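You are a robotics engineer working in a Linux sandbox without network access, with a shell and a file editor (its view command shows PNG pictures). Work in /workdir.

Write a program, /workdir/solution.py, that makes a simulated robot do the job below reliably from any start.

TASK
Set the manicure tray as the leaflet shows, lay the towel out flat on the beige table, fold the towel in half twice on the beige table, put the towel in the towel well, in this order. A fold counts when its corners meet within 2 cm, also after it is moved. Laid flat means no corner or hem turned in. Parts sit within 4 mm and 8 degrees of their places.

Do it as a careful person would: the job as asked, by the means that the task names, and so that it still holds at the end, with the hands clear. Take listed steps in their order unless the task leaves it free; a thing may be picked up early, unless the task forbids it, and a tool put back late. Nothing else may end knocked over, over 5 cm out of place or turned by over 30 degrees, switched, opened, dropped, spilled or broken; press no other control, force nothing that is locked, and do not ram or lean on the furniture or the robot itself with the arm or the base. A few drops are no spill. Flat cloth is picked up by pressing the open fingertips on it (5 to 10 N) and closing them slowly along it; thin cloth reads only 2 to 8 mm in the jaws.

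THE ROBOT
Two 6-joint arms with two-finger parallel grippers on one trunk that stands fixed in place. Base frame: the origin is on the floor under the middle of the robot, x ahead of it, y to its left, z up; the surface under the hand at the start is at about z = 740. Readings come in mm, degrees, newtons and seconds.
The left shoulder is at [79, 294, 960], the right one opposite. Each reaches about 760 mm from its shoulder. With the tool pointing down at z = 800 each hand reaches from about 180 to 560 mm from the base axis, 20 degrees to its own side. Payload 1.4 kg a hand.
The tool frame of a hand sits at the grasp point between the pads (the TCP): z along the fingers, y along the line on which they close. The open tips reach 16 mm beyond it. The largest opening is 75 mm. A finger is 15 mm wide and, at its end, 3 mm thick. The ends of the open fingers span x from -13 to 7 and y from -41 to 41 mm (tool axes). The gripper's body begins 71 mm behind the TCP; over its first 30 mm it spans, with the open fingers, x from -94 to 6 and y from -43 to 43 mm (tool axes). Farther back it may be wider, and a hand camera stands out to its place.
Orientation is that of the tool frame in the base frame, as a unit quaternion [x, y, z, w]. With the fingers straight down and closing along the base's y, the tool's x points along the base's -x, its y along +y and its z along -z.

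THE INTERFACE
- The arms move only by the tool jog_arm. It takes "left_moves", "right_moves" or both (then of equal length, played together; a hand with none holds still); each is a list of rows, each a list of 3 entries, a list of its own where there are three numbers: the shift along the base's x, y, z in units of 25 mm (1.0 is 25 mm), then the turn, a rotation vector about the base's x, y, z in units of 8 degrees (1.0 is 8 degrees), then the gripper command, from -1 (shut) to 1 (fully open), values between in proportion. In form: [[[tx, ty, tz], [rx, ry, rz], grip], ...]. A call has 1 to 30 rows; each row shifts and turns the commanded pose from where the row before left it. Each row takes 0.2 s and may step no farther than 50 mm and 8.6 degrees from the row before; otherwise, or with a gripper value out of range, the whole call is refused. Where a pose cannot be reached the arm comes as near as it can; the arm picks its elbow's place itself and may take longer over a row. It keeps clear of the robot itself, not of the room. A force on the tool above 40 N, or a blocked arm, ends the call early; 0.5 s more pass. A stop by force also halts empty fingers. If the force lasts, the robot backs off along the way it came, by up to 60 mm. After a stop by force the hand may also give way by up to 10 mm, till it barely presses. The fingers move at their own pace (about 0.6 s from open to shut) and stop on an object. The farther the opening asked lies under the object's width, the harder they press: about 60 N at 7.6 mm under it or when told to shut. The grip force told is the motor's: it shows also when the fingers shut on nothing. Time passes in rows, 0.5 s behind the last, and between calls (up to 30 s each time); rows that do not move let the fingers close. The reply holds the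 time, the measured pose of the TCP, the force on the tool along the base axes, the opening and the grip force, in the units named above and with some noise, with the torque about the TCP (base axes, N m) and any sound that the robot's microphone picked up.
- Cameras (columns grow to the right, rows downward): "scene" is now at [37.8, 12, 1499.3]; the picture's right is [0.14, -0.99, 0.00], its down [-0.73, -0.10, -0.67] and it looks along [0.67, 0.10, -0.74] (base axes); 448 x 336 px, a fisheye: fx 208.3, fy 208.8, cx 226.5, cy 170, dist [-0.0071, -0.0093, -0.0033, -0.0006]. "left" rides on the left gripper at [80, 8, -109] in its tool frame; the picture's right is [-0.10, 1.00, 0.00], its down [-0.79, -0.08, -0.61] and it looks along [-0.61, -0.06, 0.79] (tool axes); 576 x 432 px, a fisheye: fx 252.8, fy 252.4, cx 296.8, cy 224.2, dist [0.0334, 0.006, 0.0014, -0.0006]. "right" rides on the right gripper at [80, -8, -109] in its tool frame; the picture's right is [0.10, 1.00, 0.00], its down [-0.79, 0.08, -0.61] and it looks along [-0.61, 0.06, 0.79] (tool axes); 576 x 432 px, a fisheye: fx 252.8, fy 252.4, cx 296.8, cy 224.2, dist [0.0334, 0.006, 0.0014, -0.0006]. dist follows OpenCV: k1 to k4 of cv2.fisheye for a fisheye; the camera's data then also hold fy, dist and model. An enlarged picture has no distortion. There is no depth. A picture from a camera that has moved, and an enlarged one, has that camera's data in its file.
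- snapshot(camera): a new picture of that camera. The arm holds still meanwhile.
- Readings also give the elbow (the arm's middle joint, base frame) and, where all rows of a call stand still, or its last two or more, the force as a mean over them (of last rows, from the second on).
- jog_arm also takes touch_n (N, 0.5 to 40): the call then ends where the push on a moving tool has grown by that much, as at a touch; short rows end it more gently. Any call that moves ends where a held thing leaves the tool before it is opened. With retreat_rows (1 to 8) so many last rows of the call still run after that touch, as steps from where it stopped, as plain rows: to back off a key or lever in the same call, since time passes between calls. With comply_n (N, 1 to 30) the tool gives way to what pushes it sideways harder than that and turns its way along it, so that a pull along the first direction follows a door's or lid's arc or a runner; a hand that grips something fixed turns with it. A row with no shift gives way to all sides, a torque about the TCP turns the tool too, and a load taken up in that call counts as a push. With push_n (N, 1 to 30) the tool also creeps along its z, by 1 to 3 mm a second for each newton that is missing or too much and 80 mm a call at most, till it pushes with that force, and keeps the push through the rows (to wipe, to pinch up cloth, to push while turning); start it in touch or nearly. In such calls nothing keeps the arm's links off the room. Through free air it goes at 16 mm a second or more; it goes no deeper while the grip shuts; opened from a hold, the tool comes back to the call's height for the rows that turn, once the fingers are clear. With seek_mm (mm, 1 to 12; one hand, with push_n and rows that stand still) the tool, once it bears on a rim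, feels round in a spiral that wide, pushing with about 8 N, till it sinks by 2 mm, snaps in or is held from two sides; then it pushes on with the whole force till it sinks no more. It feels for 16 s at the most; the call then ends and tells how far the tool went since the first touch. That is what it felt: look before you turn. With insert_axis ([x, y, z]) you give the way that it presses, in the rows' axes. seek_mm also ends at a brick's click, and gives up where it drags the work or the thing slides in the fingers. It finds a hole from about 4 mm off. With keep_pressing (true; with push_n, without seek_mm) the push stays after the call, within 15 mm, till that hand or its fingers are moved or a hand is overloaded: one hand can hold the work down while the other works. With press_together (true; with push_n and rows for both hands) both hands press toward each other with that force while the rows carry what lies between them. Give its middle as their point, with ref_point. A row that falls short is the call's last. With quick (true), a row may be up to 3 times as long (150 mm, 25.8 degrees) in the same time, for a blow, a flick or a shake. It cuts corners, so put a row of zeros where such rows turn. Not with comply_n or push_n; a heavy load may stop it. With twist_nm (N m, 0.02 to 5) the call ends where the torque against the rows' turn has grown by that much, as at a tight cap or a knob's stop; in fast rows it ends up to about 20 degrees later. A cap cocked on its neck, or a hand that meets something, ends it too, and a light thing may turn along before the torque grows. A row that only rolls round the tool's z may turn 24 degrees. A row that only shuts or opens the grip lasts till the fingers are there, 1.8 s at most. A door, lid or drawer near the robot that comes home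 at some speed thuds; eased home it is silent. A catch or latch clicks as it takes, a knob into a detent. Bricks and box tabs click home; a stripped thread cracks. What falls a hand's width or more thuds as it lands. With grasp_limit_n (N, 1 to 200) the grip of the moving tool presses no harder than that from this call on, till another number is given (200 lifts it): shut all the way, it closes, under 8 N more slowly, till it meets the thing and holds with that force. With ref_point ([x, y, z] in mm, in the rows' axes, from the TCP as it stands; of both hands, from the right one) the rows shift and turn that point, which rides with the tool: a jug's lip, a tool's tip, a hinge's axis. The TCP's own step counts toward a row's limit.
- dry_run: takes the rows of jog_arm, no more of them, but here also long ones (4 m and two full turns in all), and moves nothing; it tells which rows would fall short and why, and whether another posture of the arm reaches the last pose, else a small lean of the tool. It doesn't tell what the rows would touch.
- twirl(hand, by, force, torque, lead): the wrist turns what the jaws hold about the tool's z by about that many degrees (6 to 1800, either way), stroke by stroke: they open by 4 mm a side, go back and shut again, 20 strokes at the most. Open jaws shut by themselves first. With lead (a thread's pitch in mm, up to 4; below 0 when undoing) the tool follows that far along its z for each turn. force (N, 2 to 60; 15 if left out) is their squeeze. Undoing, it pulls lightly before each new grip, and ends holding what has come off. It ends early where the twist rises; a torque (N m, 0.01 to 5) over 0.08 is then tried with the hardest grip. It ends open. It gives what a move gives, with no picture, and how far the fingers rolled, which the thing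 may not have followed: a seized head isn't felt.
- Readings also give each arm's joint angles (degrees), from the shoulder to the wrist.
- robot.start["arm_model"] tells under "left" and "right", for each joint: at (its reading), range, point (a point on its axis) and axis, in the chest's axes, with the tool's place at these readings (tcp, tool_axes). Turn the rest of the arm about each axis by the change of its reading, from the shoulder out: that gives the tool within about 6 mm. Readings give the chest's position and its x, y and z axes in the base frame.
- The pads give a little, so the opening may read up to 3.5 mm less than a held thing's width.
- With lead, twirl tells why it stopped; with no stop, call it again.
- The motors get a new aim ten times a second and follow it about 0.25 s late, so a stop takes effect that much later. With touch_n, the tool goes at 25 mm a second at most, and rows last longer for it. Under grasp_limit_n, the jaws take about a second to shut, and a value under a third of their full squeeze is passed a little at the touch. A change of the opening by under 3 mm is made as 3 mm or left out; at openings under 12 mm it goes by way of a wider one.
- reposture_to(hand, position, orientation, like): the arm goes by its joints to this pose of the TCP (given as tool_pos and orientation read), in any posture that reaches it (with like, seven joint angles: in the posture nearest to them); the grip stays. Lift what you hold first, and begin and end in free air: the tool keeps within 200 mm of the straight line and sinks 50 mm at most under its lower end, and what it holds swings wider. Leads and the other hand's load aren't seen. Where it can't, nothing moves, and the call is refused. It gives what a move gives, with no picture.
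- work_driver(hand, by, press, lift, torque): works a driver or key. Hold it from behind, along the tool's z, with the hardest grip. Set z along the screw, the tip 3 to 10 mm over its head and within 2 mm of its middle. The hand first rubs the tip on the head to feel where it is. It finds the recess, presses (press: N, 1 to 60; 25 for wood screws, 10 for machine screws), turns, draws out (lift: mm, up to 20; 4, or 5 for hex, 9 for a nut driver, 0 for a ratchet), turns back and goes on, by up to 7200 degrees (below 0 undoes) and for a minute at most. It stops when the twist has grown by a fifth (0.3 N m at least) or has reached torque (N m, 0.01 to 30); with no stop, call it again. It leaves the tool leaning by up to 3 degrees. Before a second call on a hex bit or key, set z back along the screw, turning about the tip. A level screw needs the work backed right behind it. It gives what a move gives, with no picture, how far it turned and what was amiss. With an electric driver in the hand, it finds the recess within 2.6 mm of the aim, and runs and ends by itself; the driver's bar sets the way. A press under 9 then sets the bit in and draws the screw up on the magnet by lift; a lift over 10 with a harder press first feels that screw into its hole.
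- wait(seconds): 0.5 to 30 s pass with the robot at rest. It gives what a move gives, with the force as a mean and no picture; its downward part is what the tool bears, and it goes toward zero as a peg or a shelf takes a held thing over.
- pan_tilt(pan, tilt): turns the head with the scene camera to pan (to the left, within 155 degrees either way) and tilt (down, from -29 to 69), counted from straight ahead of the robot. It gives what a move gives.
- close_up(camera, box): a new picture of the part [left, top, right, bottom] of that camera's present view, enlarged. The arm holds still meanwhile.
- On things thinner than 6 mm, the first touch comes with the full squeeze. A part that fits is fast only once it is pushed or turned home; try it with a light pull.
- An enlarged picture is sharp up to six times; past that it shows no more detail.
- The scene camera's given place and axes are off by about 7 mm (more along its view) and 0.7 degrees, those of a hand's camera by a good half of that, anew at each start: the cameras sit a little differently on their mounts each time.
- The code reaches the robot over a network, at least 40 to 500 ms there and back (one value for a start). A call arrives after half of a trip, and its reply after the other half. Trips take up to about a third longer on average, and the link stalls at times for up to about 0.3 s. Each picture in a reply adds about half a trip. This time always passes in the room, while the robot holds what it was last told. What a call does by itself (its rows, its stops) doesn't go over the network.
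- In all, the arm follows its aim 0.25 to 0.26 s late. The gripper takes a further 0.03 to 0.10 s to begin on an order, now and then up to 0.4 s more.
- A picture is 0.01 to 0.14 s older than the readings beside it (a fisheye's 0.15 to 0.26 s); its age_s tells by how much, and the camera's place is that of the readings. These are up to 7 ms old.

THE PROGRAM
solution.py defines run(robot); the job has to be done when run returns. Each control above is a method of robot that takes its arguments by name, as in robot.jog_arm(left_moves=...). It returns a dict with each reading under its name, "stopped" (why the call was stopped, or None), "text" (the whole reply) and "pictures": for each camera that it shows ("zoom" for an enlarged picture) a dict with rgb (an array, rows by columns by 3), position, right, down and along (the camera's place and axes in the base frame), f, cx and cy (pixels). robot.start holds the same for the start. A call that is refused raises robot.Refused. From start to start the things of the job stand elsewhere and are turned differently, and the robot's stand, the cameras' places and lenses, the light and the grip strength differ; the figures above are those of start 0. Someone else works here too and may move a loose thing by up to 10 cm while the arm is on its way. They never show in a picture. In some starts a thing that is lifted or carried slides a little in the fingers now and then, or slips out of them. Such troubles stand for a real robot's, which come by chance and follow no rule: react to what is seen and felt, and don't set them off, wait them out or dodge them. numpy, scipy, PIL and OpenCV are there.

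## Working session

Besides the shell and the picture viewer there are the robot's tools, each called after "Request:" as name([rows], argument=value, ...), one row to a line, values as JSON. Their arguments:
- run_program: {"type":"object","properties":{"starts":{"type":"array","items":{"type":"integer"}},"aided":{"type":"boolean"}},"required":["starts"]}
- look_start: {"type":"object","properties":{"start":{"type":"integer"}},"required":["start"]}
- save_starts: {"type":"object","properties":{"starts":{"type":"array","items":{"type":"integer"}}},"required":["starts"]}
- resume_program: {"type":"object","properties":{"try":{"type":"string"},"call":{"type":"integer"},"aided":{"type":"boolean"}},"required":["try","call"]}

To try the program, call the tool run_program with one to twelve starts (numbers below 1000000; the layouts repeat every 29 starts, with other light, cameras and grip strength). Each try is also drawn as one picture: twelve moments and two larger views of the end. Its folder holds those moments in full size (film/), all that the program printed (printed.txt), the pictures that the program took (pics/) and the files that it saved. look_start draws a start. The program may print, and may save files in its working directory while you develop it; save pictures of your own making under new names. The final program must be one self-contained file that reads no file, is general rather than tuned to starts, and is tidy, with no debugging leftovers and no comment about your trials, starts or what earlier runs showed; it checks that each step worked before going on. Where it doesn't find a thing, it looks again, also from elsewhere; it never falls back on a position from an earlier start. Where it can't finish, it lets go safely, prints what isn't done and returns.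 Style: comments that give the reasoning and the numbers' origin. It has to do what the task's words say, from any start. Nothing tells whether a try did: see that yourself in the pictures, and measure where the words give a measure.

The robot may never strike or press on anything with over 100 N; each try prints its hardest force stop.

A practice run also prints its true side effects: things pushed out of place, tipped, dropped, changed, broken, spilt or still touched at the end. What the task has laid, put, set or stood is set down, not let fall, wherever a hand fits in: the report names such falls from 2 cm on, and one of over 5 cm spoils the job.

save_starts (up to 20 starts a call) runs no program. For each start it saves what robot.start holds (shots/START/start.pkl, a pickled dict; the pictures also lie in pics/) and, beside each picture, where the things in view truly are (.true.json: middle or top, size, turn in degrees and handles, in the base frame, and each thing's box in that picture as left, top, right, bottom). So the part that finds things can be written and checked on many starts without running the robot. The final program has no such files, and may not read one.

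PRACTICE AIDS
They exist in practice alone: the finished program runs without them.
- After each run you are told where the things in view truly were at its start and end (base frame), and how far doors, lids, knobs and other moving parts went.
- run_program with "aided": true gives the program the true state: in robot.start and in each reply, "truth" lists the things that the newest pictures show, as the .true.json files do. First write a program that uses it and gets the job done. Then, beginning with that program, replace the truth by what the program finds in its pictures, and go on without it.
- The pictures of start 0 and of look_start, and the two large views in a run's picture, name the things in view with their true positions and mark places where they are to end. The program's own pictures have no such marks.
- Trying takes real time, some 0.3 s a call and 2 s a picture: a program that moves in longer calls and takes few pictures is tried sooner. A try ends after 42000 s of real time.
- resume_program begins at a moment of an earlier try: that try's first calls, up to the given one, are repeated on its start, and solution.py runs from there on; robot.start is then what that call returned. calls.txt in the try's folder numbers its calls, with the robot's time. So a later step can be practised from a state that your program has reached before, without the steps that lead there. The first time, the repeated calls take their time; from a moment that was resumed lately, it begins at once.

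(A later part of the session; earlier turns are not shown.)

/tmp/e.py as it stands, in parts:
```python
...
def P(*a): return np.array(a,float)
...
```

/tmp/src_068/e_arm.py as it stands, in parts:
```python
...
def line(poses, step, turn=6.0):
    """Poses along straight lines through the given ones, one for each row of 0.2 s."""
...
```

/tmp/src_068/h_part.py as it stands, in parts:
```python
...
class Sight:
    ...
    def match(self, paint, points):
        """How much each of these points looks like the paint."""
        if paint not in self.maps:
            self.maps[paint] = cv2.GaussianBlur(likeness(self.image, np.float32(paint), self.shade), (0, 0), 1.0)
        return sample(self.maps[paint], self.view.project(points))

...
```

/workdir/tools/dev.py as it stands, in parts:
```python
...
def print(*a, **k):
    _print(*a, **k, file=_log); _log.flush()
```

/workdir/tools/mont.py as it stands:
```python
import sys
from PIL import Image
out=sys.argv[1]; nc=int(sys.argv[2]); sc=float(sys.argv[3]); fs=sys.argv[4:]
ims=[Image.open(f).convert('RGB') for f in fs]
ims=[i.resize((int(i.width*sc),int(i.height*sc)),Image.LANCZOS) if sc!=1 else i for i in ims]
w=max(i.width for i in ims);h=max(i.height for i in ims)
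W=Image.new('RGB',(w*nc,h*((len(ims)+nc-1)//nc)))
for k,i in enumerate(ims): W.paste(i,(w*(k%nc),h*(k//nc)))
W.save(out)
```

View /workdir/v/m.png

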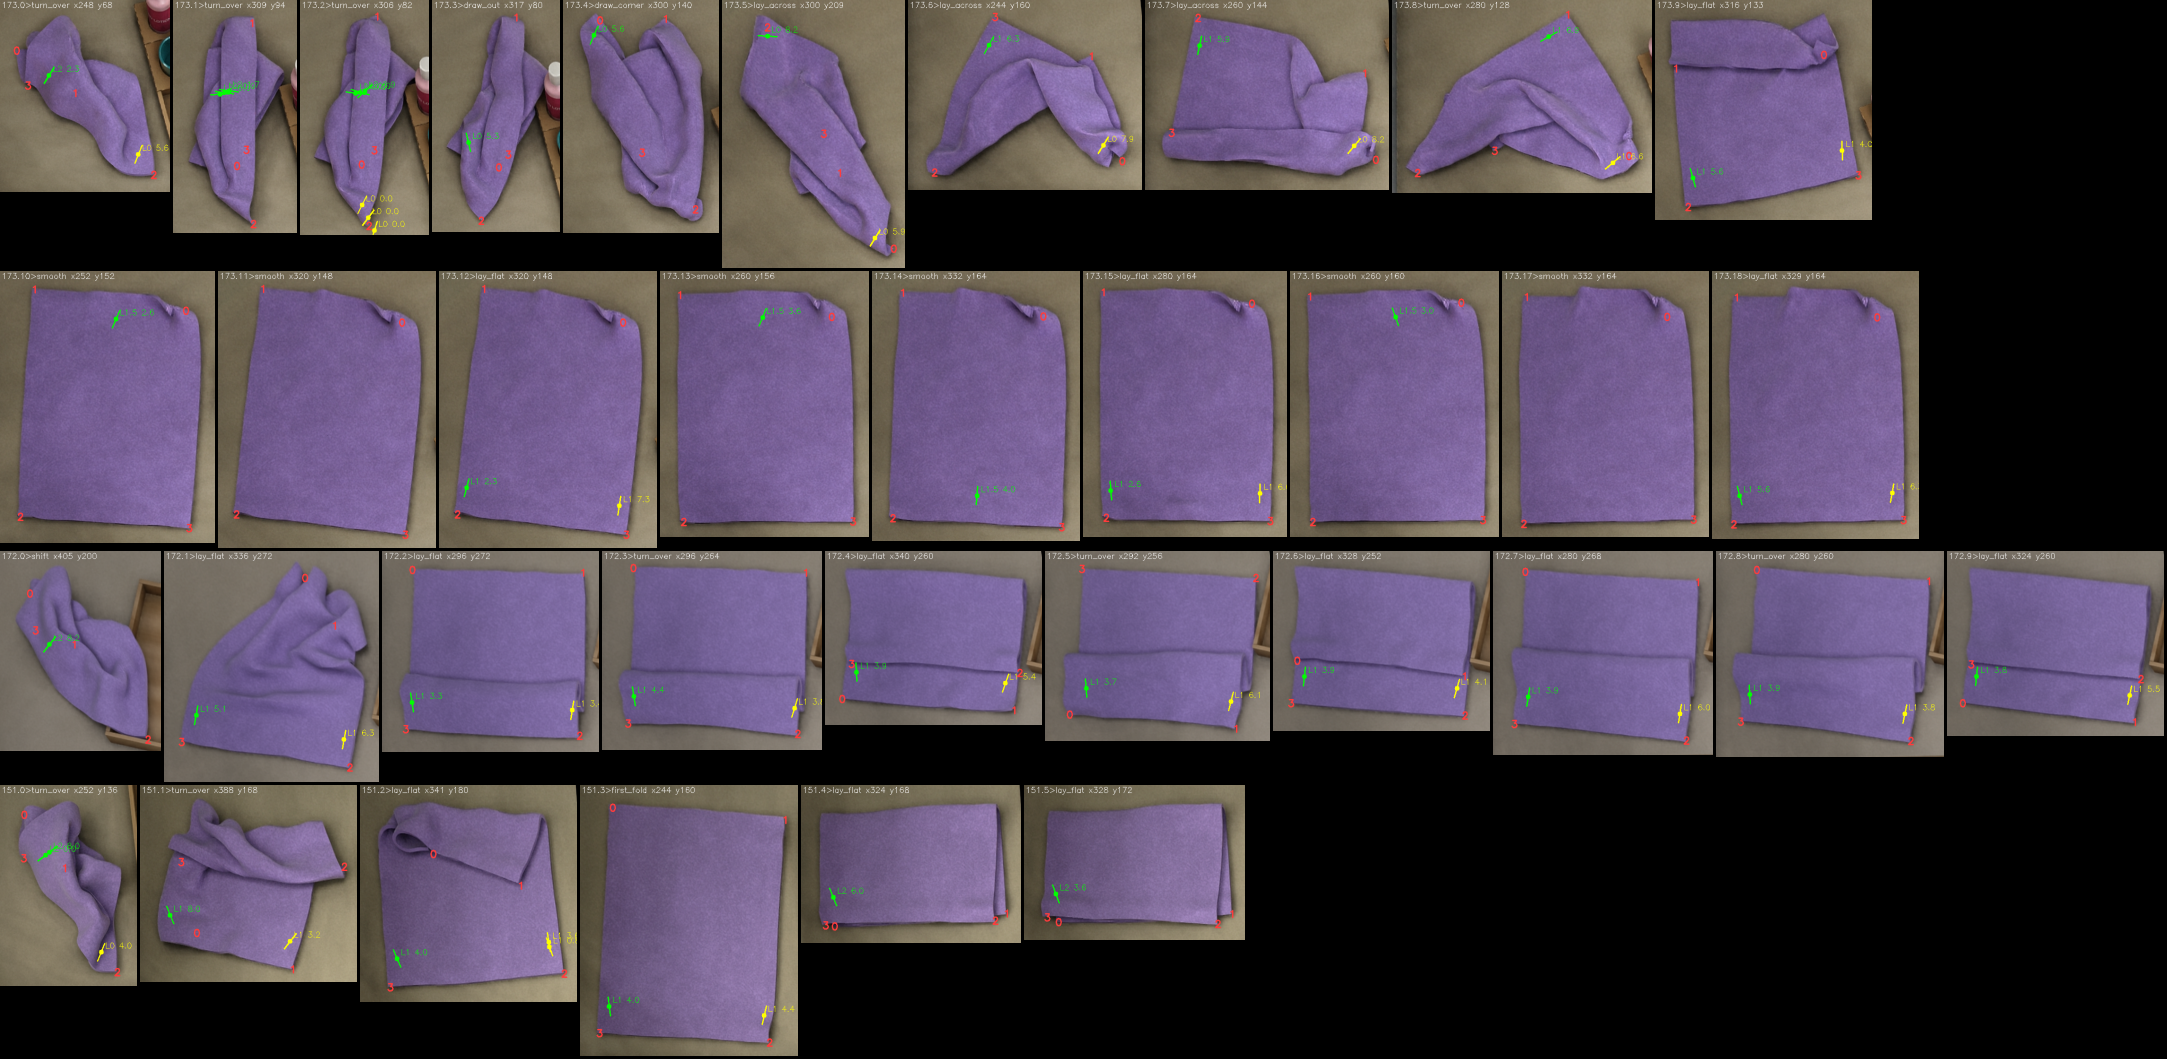

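```bash
cd /workdir && cat > tools/first.py <<'E'
import sys,re,glob,pickle,cv2,numpy as np
rows=[]; ims=[]
for d in sorted(sum((glob.glob('/workdir/runs/%s_*'%b) for b in sys.argv[1:]),[])):
    c=None; pin=[]
    for l in open(d+'/log.txt'):
        m=re.match(r'(\S+) call \d+ t \d+ (\[\[.*?\]\]) open (\S+)',l)
        if m:
            if c is not None:
                if m.group(1)=='turn_over' and pin:
                    c2=np.array(eval(m.group(2)),float); rows.append((pin[0][0],d.split('/')[-1].replace('start',''),int(d.split('start')[1])%29,round(np.degrees(np.arctan2(u[1],u[0]))),[p for p in pin],int(100*float(m.group(3))),round(np.linalg.norm(c2[0]-c2[1])),((c[3,:2]-c[2,:2])@A).round().tolist()))
                break
            c=np.array(eval(m.group(2)),float); u=c[0,:2]-c[2,:2]; u/=np.linalg.norm(u); A=np.c_[u,[-u[1],u[0]]]
        m=re.match(r' pinch left \[ *([-\d.]+) +([-\d.]+) *\] L ([\d.]+) op ([\d.]+) cost \S+ yaw (\S+) tilt (\S+) -> (\S+)',l)
        if m and c is not None:
            p=(np.array([float(m.group(1)),float(m.group(2))])-c[2,:2])@A; pin.append((round(p[0]),round(p[1]),round((float(m.group(5))-np.degrees(np.arctan2(u[1],u[0]))+90)%180-90),int(m.group(6)),float(m.group(7))))
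for r in sorted(rows): print(*r[1:])
E
python tools/first.py 059 060 061 068 069; python - <<'E'
import pickle,cv2,numpy as np
ims=[]
for d in ['069_start151','069_start173','069_start158','069_start147','069_start168','069_start166']:
    rgb,low,pts,c=pickle.load(open('/workdir/runs/%s/t01.pkl'%d,'rb')); u=c[0,:2]-c[2,:2]; u/=np.linalg.norm(u); v=np.array([-u[1],u[0]])
    U,V=np.meshgrid(np.arange(300,-20,-.5),np.arange(90,-90,-.5),indexing='ij'); P=(c[2,:2]+U[...,None]*u+V[...,None]*v-low)/.7
    im=cv2.remap(rgb,P.astype(np.float32),None,cv2.INTER_CUBIC); im=np.clip(im*(120/np.median(im[200:400,150:220])),0,255).astype(np.uint8)
    px=lambda p:(int((90-(p[:2]-c[2,:2])@v)*2),int((300-(p[:2]-c[2,:2])@u)*2))
    for j,p in enumerate(c): cv2.circle(im,px(p),3,(255,0,0),-1); cv2.putText(im,'abcd'[j]+str(int(p[2]-740)),px(p),0,.6,(255,255,0),1)
    for s in range(50,251,50): cv2.line(im,(0,(300-s)*2),(12,(300-s)*2),(255,255,255),1)
    cv2.putText(im,d,(3,14),0,.5,(255,255,255),1); ims.append(im)
cv2.imwrite('/workdir/v/a.png',np.hstack(ims)[...,::-1])
E
```

```text
059_107 20 -3 [(198, 29, -3, 20, 2.6)] 86 252 [221.0, 50.0]
059_88 1 21 [(198, 6, -1, 10, 3.2)] 86 255 [225.0, 31.0]
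060_121 5 15 [(198, -5, -4, 10, 3.5)] 80 253 [221.0, 27.0]
061_1 1 21 [(199, 5, -21, 10, 3.7)] 80 251 [225.0, 30.0]
061_12 12 29 [(199, 1, 8, 20, 2.5)] 81 252 [230.0, 22.0]
061_4 4 27 [(199, -1, 28, 30, 7.6)] 78 253 [221.0, 28.0]
068_10 10 19 [(199, 23, -5, 10, 8.2)] 80 248 [240.0, 43.0]
068_5 5 15 [(199, -6, 6, 10, 3.0)] 81 253 [221.0, 27.0]
059_105 18 16 [(200, -3, 17, 10, 6.8)] 81 252 [225.0, 32.0]
060_120 4 27 [(200, 0, 38, 30, 3.2)] 74 251 [222.0, 28.0]
060_127 11 22 [(200, 21, 14, 10, 2.7)] 81 252 [240.0, 44.0]
060_130 14 33 [(200, 2, -2, 10, 6.7)] 81 249 [230.0, 30.0]
061_0 0 24 [(200, 5, -11, 20, 3.9)] 81 253 [235.0, 28.0]
061_26 26 22 [(200, 4, -1, 10, 5.1)] 81 253 [237.0, 27.0]
068_0 0 24 [(200, 5, -11, 20, 3.9)] 82 254 [235.0, 28.0]
068_26 26 22 [(200, 4, -1, 10, 8.2)] 76 255 [237.0, 27.0]
069_147 2 5 [(200, -2, 7, 20, 8.1)] 78 253 [229.0, 12.0]
059_111 24 -4 [(201, 8, -11, 20, 4.7)] 79 245 [225.0, 28.0]
059_95 8 12 [(201, -1, 7, 10, 2.7)] 83 241 [234.0, 22.0]
060_118 2 5 [(201, -1, 7, 20, 8.2)] 87 255 [229.0, 12.0]
061_23 23 35 [(201, 5, -11, 0, 5.3)] 83 252 [233.0, 30.0]
061_5 5 15 [(201, -5, 6, 10, 3.2)] 79 253 [222.0, 28.0]
068_21 21 13 [(201, 6, -11, 20, 4.2)] 75 248 [230.0, 32.0]
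068_23 23 35 [(201, 5, -11, 0, 7.3)] 79 252 [233.0, 30.0]
069_149 4 27 [(201, 0, 28, 30, 2.9)] 74 253 [222.0, 28.0]
069_150 5 15 [(201, -5, 6, 10, 2.9)] 83 252 [221.0, 28.0]
069_168 23 35 [(201, 4, -11, 0, 4.6)] 82 252 [234.0, 31.0]
059_109 22 14 [(202, -2, -13, 20, 6.8)] 72 253 [229.0, 29.0]
060_128 12 30 [(202, -1, 7, 20, 2.4)] 83 254 [230.0, 22.0]
061_19 19 20 [(202, 10, 0, 10, 8.1)] 80 244 [238.0, 33.0]
061_21 21 13 [(202, 7, -11, 20, 2.7)] 77 248 [230.0, 31.0]
068_8 8 12 [(202, -1, -13, 10, 0.0), (202, -8, -13, 10, 7.8)] 83 254 [234.0, 22.0]
069_166 21 13 [(202, 6, -11, 20, 4.9)] 71 254 [230.0, 31.0]
059_110 23 35 [(203, 4, -1, 10, 7.8)] 76 251 [233.0, 30.0]
059_97 10 21 [(203, 20, 3, 10, 2.7)] 82 253 [240.0, 42.0]
060_141 25 20 [(203, 4, -11, 30, 4.0)] 81 252 [239.0, 28.0]
061_16 16 7 [(203, 6, -11, 20, 4.6)] 82 250 [231.0, 31.0]
068_2 2 5 [(203, -1, 7, 20, 6.8)] 70 238 [229.0, 12.0]
059_102 15 37 [(204, -1, 6, 20, 0.0), (204, -8, 6, 20, 8.6)] 53 163 [230.0, 23.0]
061_6 6 30 [(204, 3, 7, 20, 0.0), (204, -4, 7, 20, 6.8)] 50 195 [216.0, 33.0]
068_14 14 34 [(204, 0, -13, 10, 4.5)] 77 254 [230.0, 31.0]
069_151 6 31 [(204, 2, 6, 20, 0.0), (205, -5, 6, 20, 8.0)] 49 153 [216.0, 33.0]
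059_93 6 30 [(205, 3, -4, 10, 0.0), (205, -4, 6, 20, 8.1)] 52 252 [216.0, 33.0]
060_119 3 35 [(205, 0, -23, 10, 6.7)] 72 252 [228.0, 29.0]
059_100 13 16 [(206, 17, 11, 0, 2.7)] 61 156 [237.0, 39.0]
060_137 21 13 [(206, 6, -12, 20, 8.1)] 71 252 [231.0, 31.0]
068_3 3 35 [(206, -1, -24, 10, 2.6)] 77 254 [228.0, 29.0]
059_104 17 29 [(207, -17, 20, 30, 8.8)] 71 251 [231.0, -23.0]
068_9 9 33 [(207, 10, -2, 10, 4.3)] 71 252 [224.0, 42.0]
069_154 9 33 [(207, 12, -2, 10, 4.5)] 77 252 [224.0, 42.0]
069_158 13 17 [(208, 16, 1, 10, 4.0)] 48 201 [238.0, 39.0]
069_160 15 38 [(209, -5, -16, 10, 4.3)] 77 253 [231.0, 23.0]
060_125 9 33 [(210, 11, -3, 10, 4.4)] 62 247 [225.0, 42.0]
061_28 28 48 [(212, -7, 12, 0, 2.6)] 72 206 [227.0, 27.0]
069_173 28 48 [(214, -6, 11, 0, 2.3)] 28 212 [226.0, 27.0]
```

View /workdir/v/a.png

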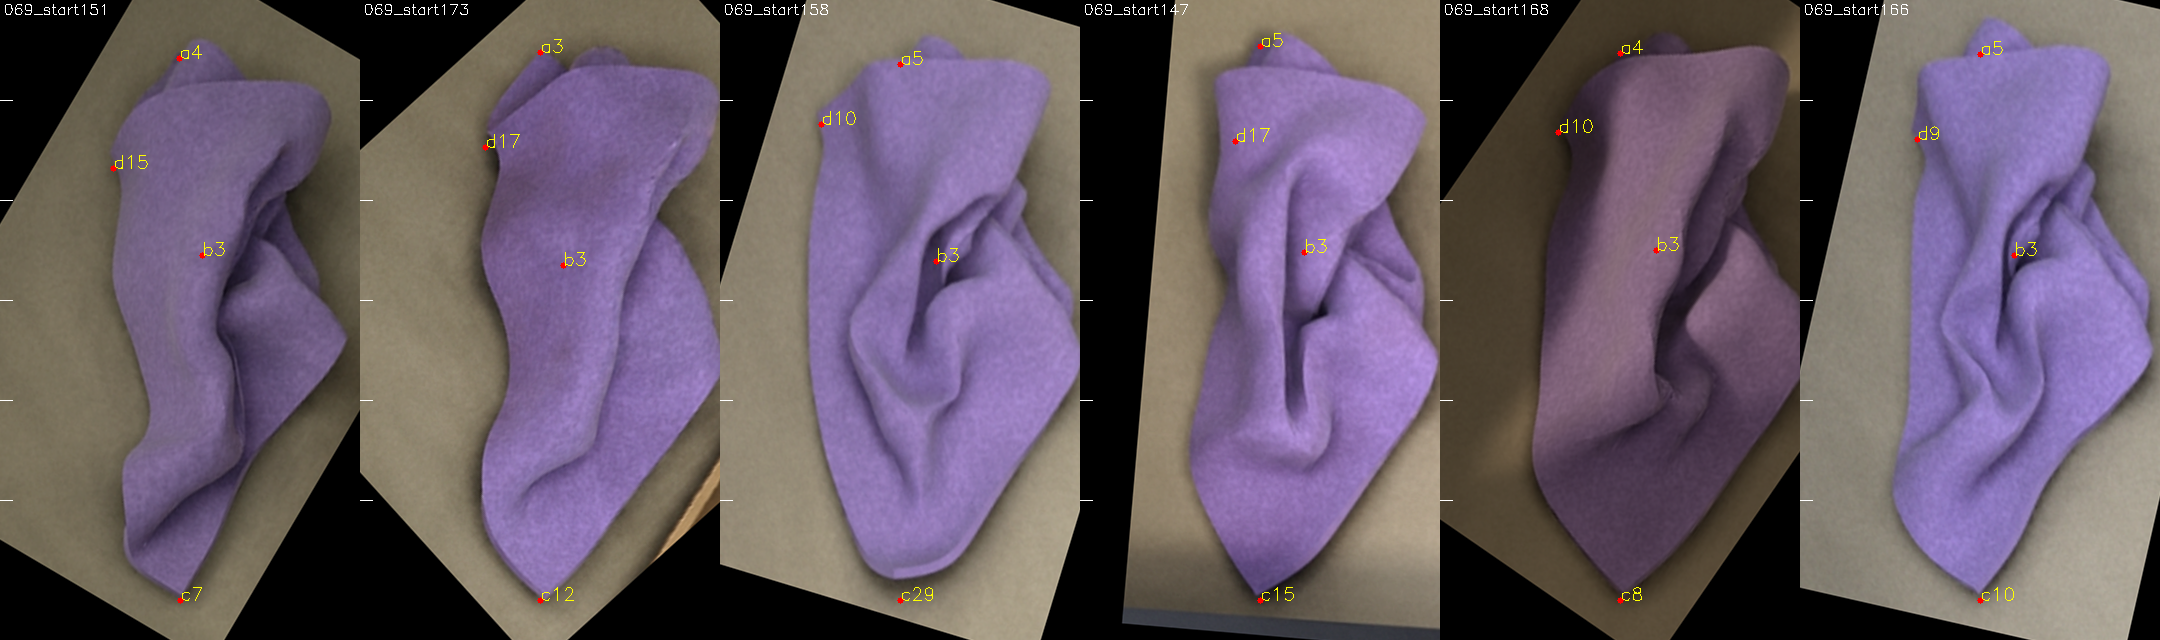

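```bash
cd /workdir && python tools/holds.py v/m1.png 300 069 158:0-1; python tools/holds.py v/m2.png 300 059 100:0-1; python tools/holds.py v/m3.png 300 059 102:0-1;  python tools/holds.py v/m4.png 300 061 28:0-1; python tools/holds.py v/m5.png 300 060 125:0-1; python tools/holds.py v/m6.png 300 069 152:3-7; python tools/mont.py v/m.png 3 1 v/m[1-6].png; grep -E "room|push|Tray" runs/069_start172/log.txt runs/069_start150/log.txt runs/069_start158/log.txt | cut -c1-200; grep -n "def make_room" -A75 src/j_set.py
```

```text
runs/069_start172/log.txt:pusher t 693 call 634 right cost 6 lean 15 width 12/30 
runs/069_start172/log.txt:   true pusher [1.1 1.3 0. ] 0
runs/069_start172/log.txt:  room 40 33.33833760526147 [476.8  94.9 167.9]
runs/069_start172/log.txt:  push left 14.696258317768113 [ 0.  0. -1.] 0.48360933548620494
runs/069_start172/log.txt:  room 20 13.216386304063931 [474.8  74.8 167.5]
runs/069_start172/log.txt:  push left 17.543454857452417 [ 0.6 -0.4 -0.7] 0.9241261734607583
runs/069_start172/log.txt:  room 20 13.216386304063931 [474.8  74.8 167.5]
runs/069_start172/log.txt:  push left 17.163932390059795 [ 0.4 -0.3 -0.9] 0.9651907000505454
runs/069_start172/log.txt:  push right 6.843690489283006 [ 0.  0. -1.] -0.9960815705269819
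runs/069_start150/log.txt:pusher t 518 call 440 right cost 5 lean 15 width 12/30 
runs/069_start150/log.txt:Tray: no hand can get at the cup
runs/069_start150/log.txt:Tray: no hand can get at the cup
runs/069_start150/log.txt:Tray: no hand can get at the cup
runs/069_start150/log.txt:Tray: no hand can get at the cup
runs/069_start150/log.txt:  room 24 24 [415.4 -66.7 157.5]
runs/069_start150/log.txt:  push right 15.449984803952297 [ 0.  0. -1.] 0.5015830975024664
runs/069_start150/log.txt:  room 12 12 [415.8 -78.2 156.5]
runs/069_start150/log.txt:  push right 17.654433131703765 [ 0.  0. -1.] 0.36768509391808796
runs/069_start150/log.txt:  room 6 6 [415.9 -83.7 155.9]
runs/069_start158/log.txt:Tray: the hand cannot get at the block
runs/069_start158/log.txt:pusher t 602 call 567 right cost 7 lean 15 width 12/30 
runs/069_start158/log.txt:  room 35 33.0 [438.2 -91.4 179. ]
runs/069_start158/log.txt:  push right 12.396806086780526 [ 0.  0. -1.] -0.4366649283344969
runs/069_start158/log.txt:  room 0 -16.15956407631414 [ 447.2 -140.5  179.9]
runs/069_start158/log.txt:  push right 6.928224399527876 [ 0.  0. -1.] -0.9931456624831317
runs/069_start158/log.txt:  push right 9.954628780147326 [ 0.  0. -1.] -0.6041051978468845
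460:    def make_room(self):
461-        """The towel is 260 mm wide and the hands need 60 mm on either side. If there is less between the tray and the
462-        wall, the tray is slid to the right: by 33 mm from its first place at the most, and not up to other things."""
463-        rig = self.rig
464-        # Setting the parts shifts it by a few mm; if it lies farther off, someone else has put it there.
465-        home = self.home if np.linalg.norm((self.home - rig.tray)[:2]) < 25 else rig.tray
466-        others = [solid for name, solid in self.room.solids.items() if name not in ORDER + ("tray",)]
467-        for count in range(3):
468-            corners = rig.tray_corners()
469-            rim = np.linspace(corners, np.roll(corners, 1, 0), 30).reshape(-1, 3) - 18 * UP
470-            free = max((mm for mm in range(150) if all(solid.distance(rim - [0, mm / k, 0]).min() > 5 for solid in others for k in (1, 2))), default=0)
471-            length = min(free, rig.tray[1] - home[1] + 33, corners[:, 1].max() + 400 - rig.side)
472-            print("  room", free, length, rig.tray)
473-            if length < 12:
474-                return
475-            # The finger pushes on the well's wall, as nearly in line with the tray's middle as may be.
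476-            R, p = tray_pose(rig.tray)
477-            way, start = -R[1, :2], np.array([0.0, -5.0])
478-            wall = start + way * np.min((WELL_HALF + np.sign(way) * (WELL_CENTRE - start)) / (np.abs(way) + 1e-9))
479-            with contextlib.suppress(Trouble):
480-                self.push(p + R @ at(wall, TRAY_TOP - 10), np.array([0.0, 1.0, 0.0]), length, ("tray",), count)
481-            rig.rest_both()
482-            with contextlib.suppress(Trouble):
483-                self.follow_tray()
484-
485-    def push(self, point, out, length, skip, count):
486-        """Brings a shut fingertip to a point 10 mm under the top of a face that looks toward out, and length mm farther.
487-
488-        count varies the hand's posture from one attempt to the next."""
489-        z, u, v = combinations(np.arange(-10, TIP + 1, 2), *[np.linspace(0, 1, 7)] * 2)
490-        finger = np.c_[7.5 - u * (15 + 0.8 * (TIP - z)), (2 * v - 1) * (3 + 0.4 * (TIP - z)), z - TIP]
491-        turn, pitch, roll = combinations(range(-40, 41, 20), range(0, 61, 15), range(-90, 91, 30))
492-        self.rig.rest_both()
493-        choices = []
494-        for arm in self.rig.arms.values():
495-            R = tool_R(arm.heading(point) + turn, pitch) @ rz(roll)
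496-            own = finger @ np.swapaxes(R, 1, 2)
497-            reach = np.where((own[..., 2] < 10) & (np.abs(own @ np.cross(out, UP)) < 8), -own @ out, 0).max(1)
498-            p = point + reach[:, None] * out - R @ [-1.5, 0, TIP]
499-            cost = 0.2 * (pitch + np.abs(turn)) + reach + np.random.default_rng(count).uniform(0, 10 * count, len(p))
500-            for shift, moved in ((0 * UP, skip), (20 * out, skip), (20 * out + 40 * UP, skip), (-length * out, ORDER + skip)):
501-                joints = arm.inverse(p + shift, R)
502-                cost += strain(arm, joints) + 999 * (arm.margin(joints) < 1) + nearness(self.room.gaps(arm, joints, 0.0, moved))
503-            choices.append((cost.min(), arm, p[cost.argmin()], R[cost.argmin()]))
504-        cost, arm, p, R = min(choices, key=lambda choice: choice[0])
505-        print("  push", arm.hand, cost, R[:, 2], R[:, 1] @ out)
506-        if cost > 999:
507-            raise NoWay("no finger gets there")
508-        end = p - length * out
509-        self.room.travel(arm, arm.inverse(p + 20 * out + 40 * UP, R), 0.0, then=[arm.inverse(end, R)])
510-        arm.through([(p + 20 * out, R)], step=8.0)
511-        arm.settle(p + 18 * out, R, mm=1.2, tries=3)
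512-        arm.through([(end + out, R)], step=2.0)
513-        arm.settle(end, R, mm=0.8, tries=3)
514-        arm.through([(end + 4 * out, R)], step=1.0)
515-        arm.through([(end + 20 * out, R), (end + 20 * out + 40 * UP, R)], step=8.0)
516-
517-    def set_all(self):
518-        """Sets the tray; before each part the head checks where the others are. Returns those that are not in their holes."""
519-        for _ in range(45):
520-            try:
521-                self.rig.rest_both()
522-                with contextlib.suppress(Trouble):
523-                    self.follow_tray()
524-                if all(name in self.sure or self.failures[name] >= 8 for name in ORDER):
525-                    self.check_set()
526-                names = [name for name in ORDER if name not in self.sure and self.failures[name] < 8]
527-                if names:
528-                    self.rig.look_round(self.finder.find_board)
529-                    for name in self.finder.survey(names):
530-                        self.failures[name] += 3
531-                names = [name for name in names if not self.is_set(name)]
532-                if not names:
533-                    break
534-                self.advance(names)
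535-            except Trouble as trouble:
```

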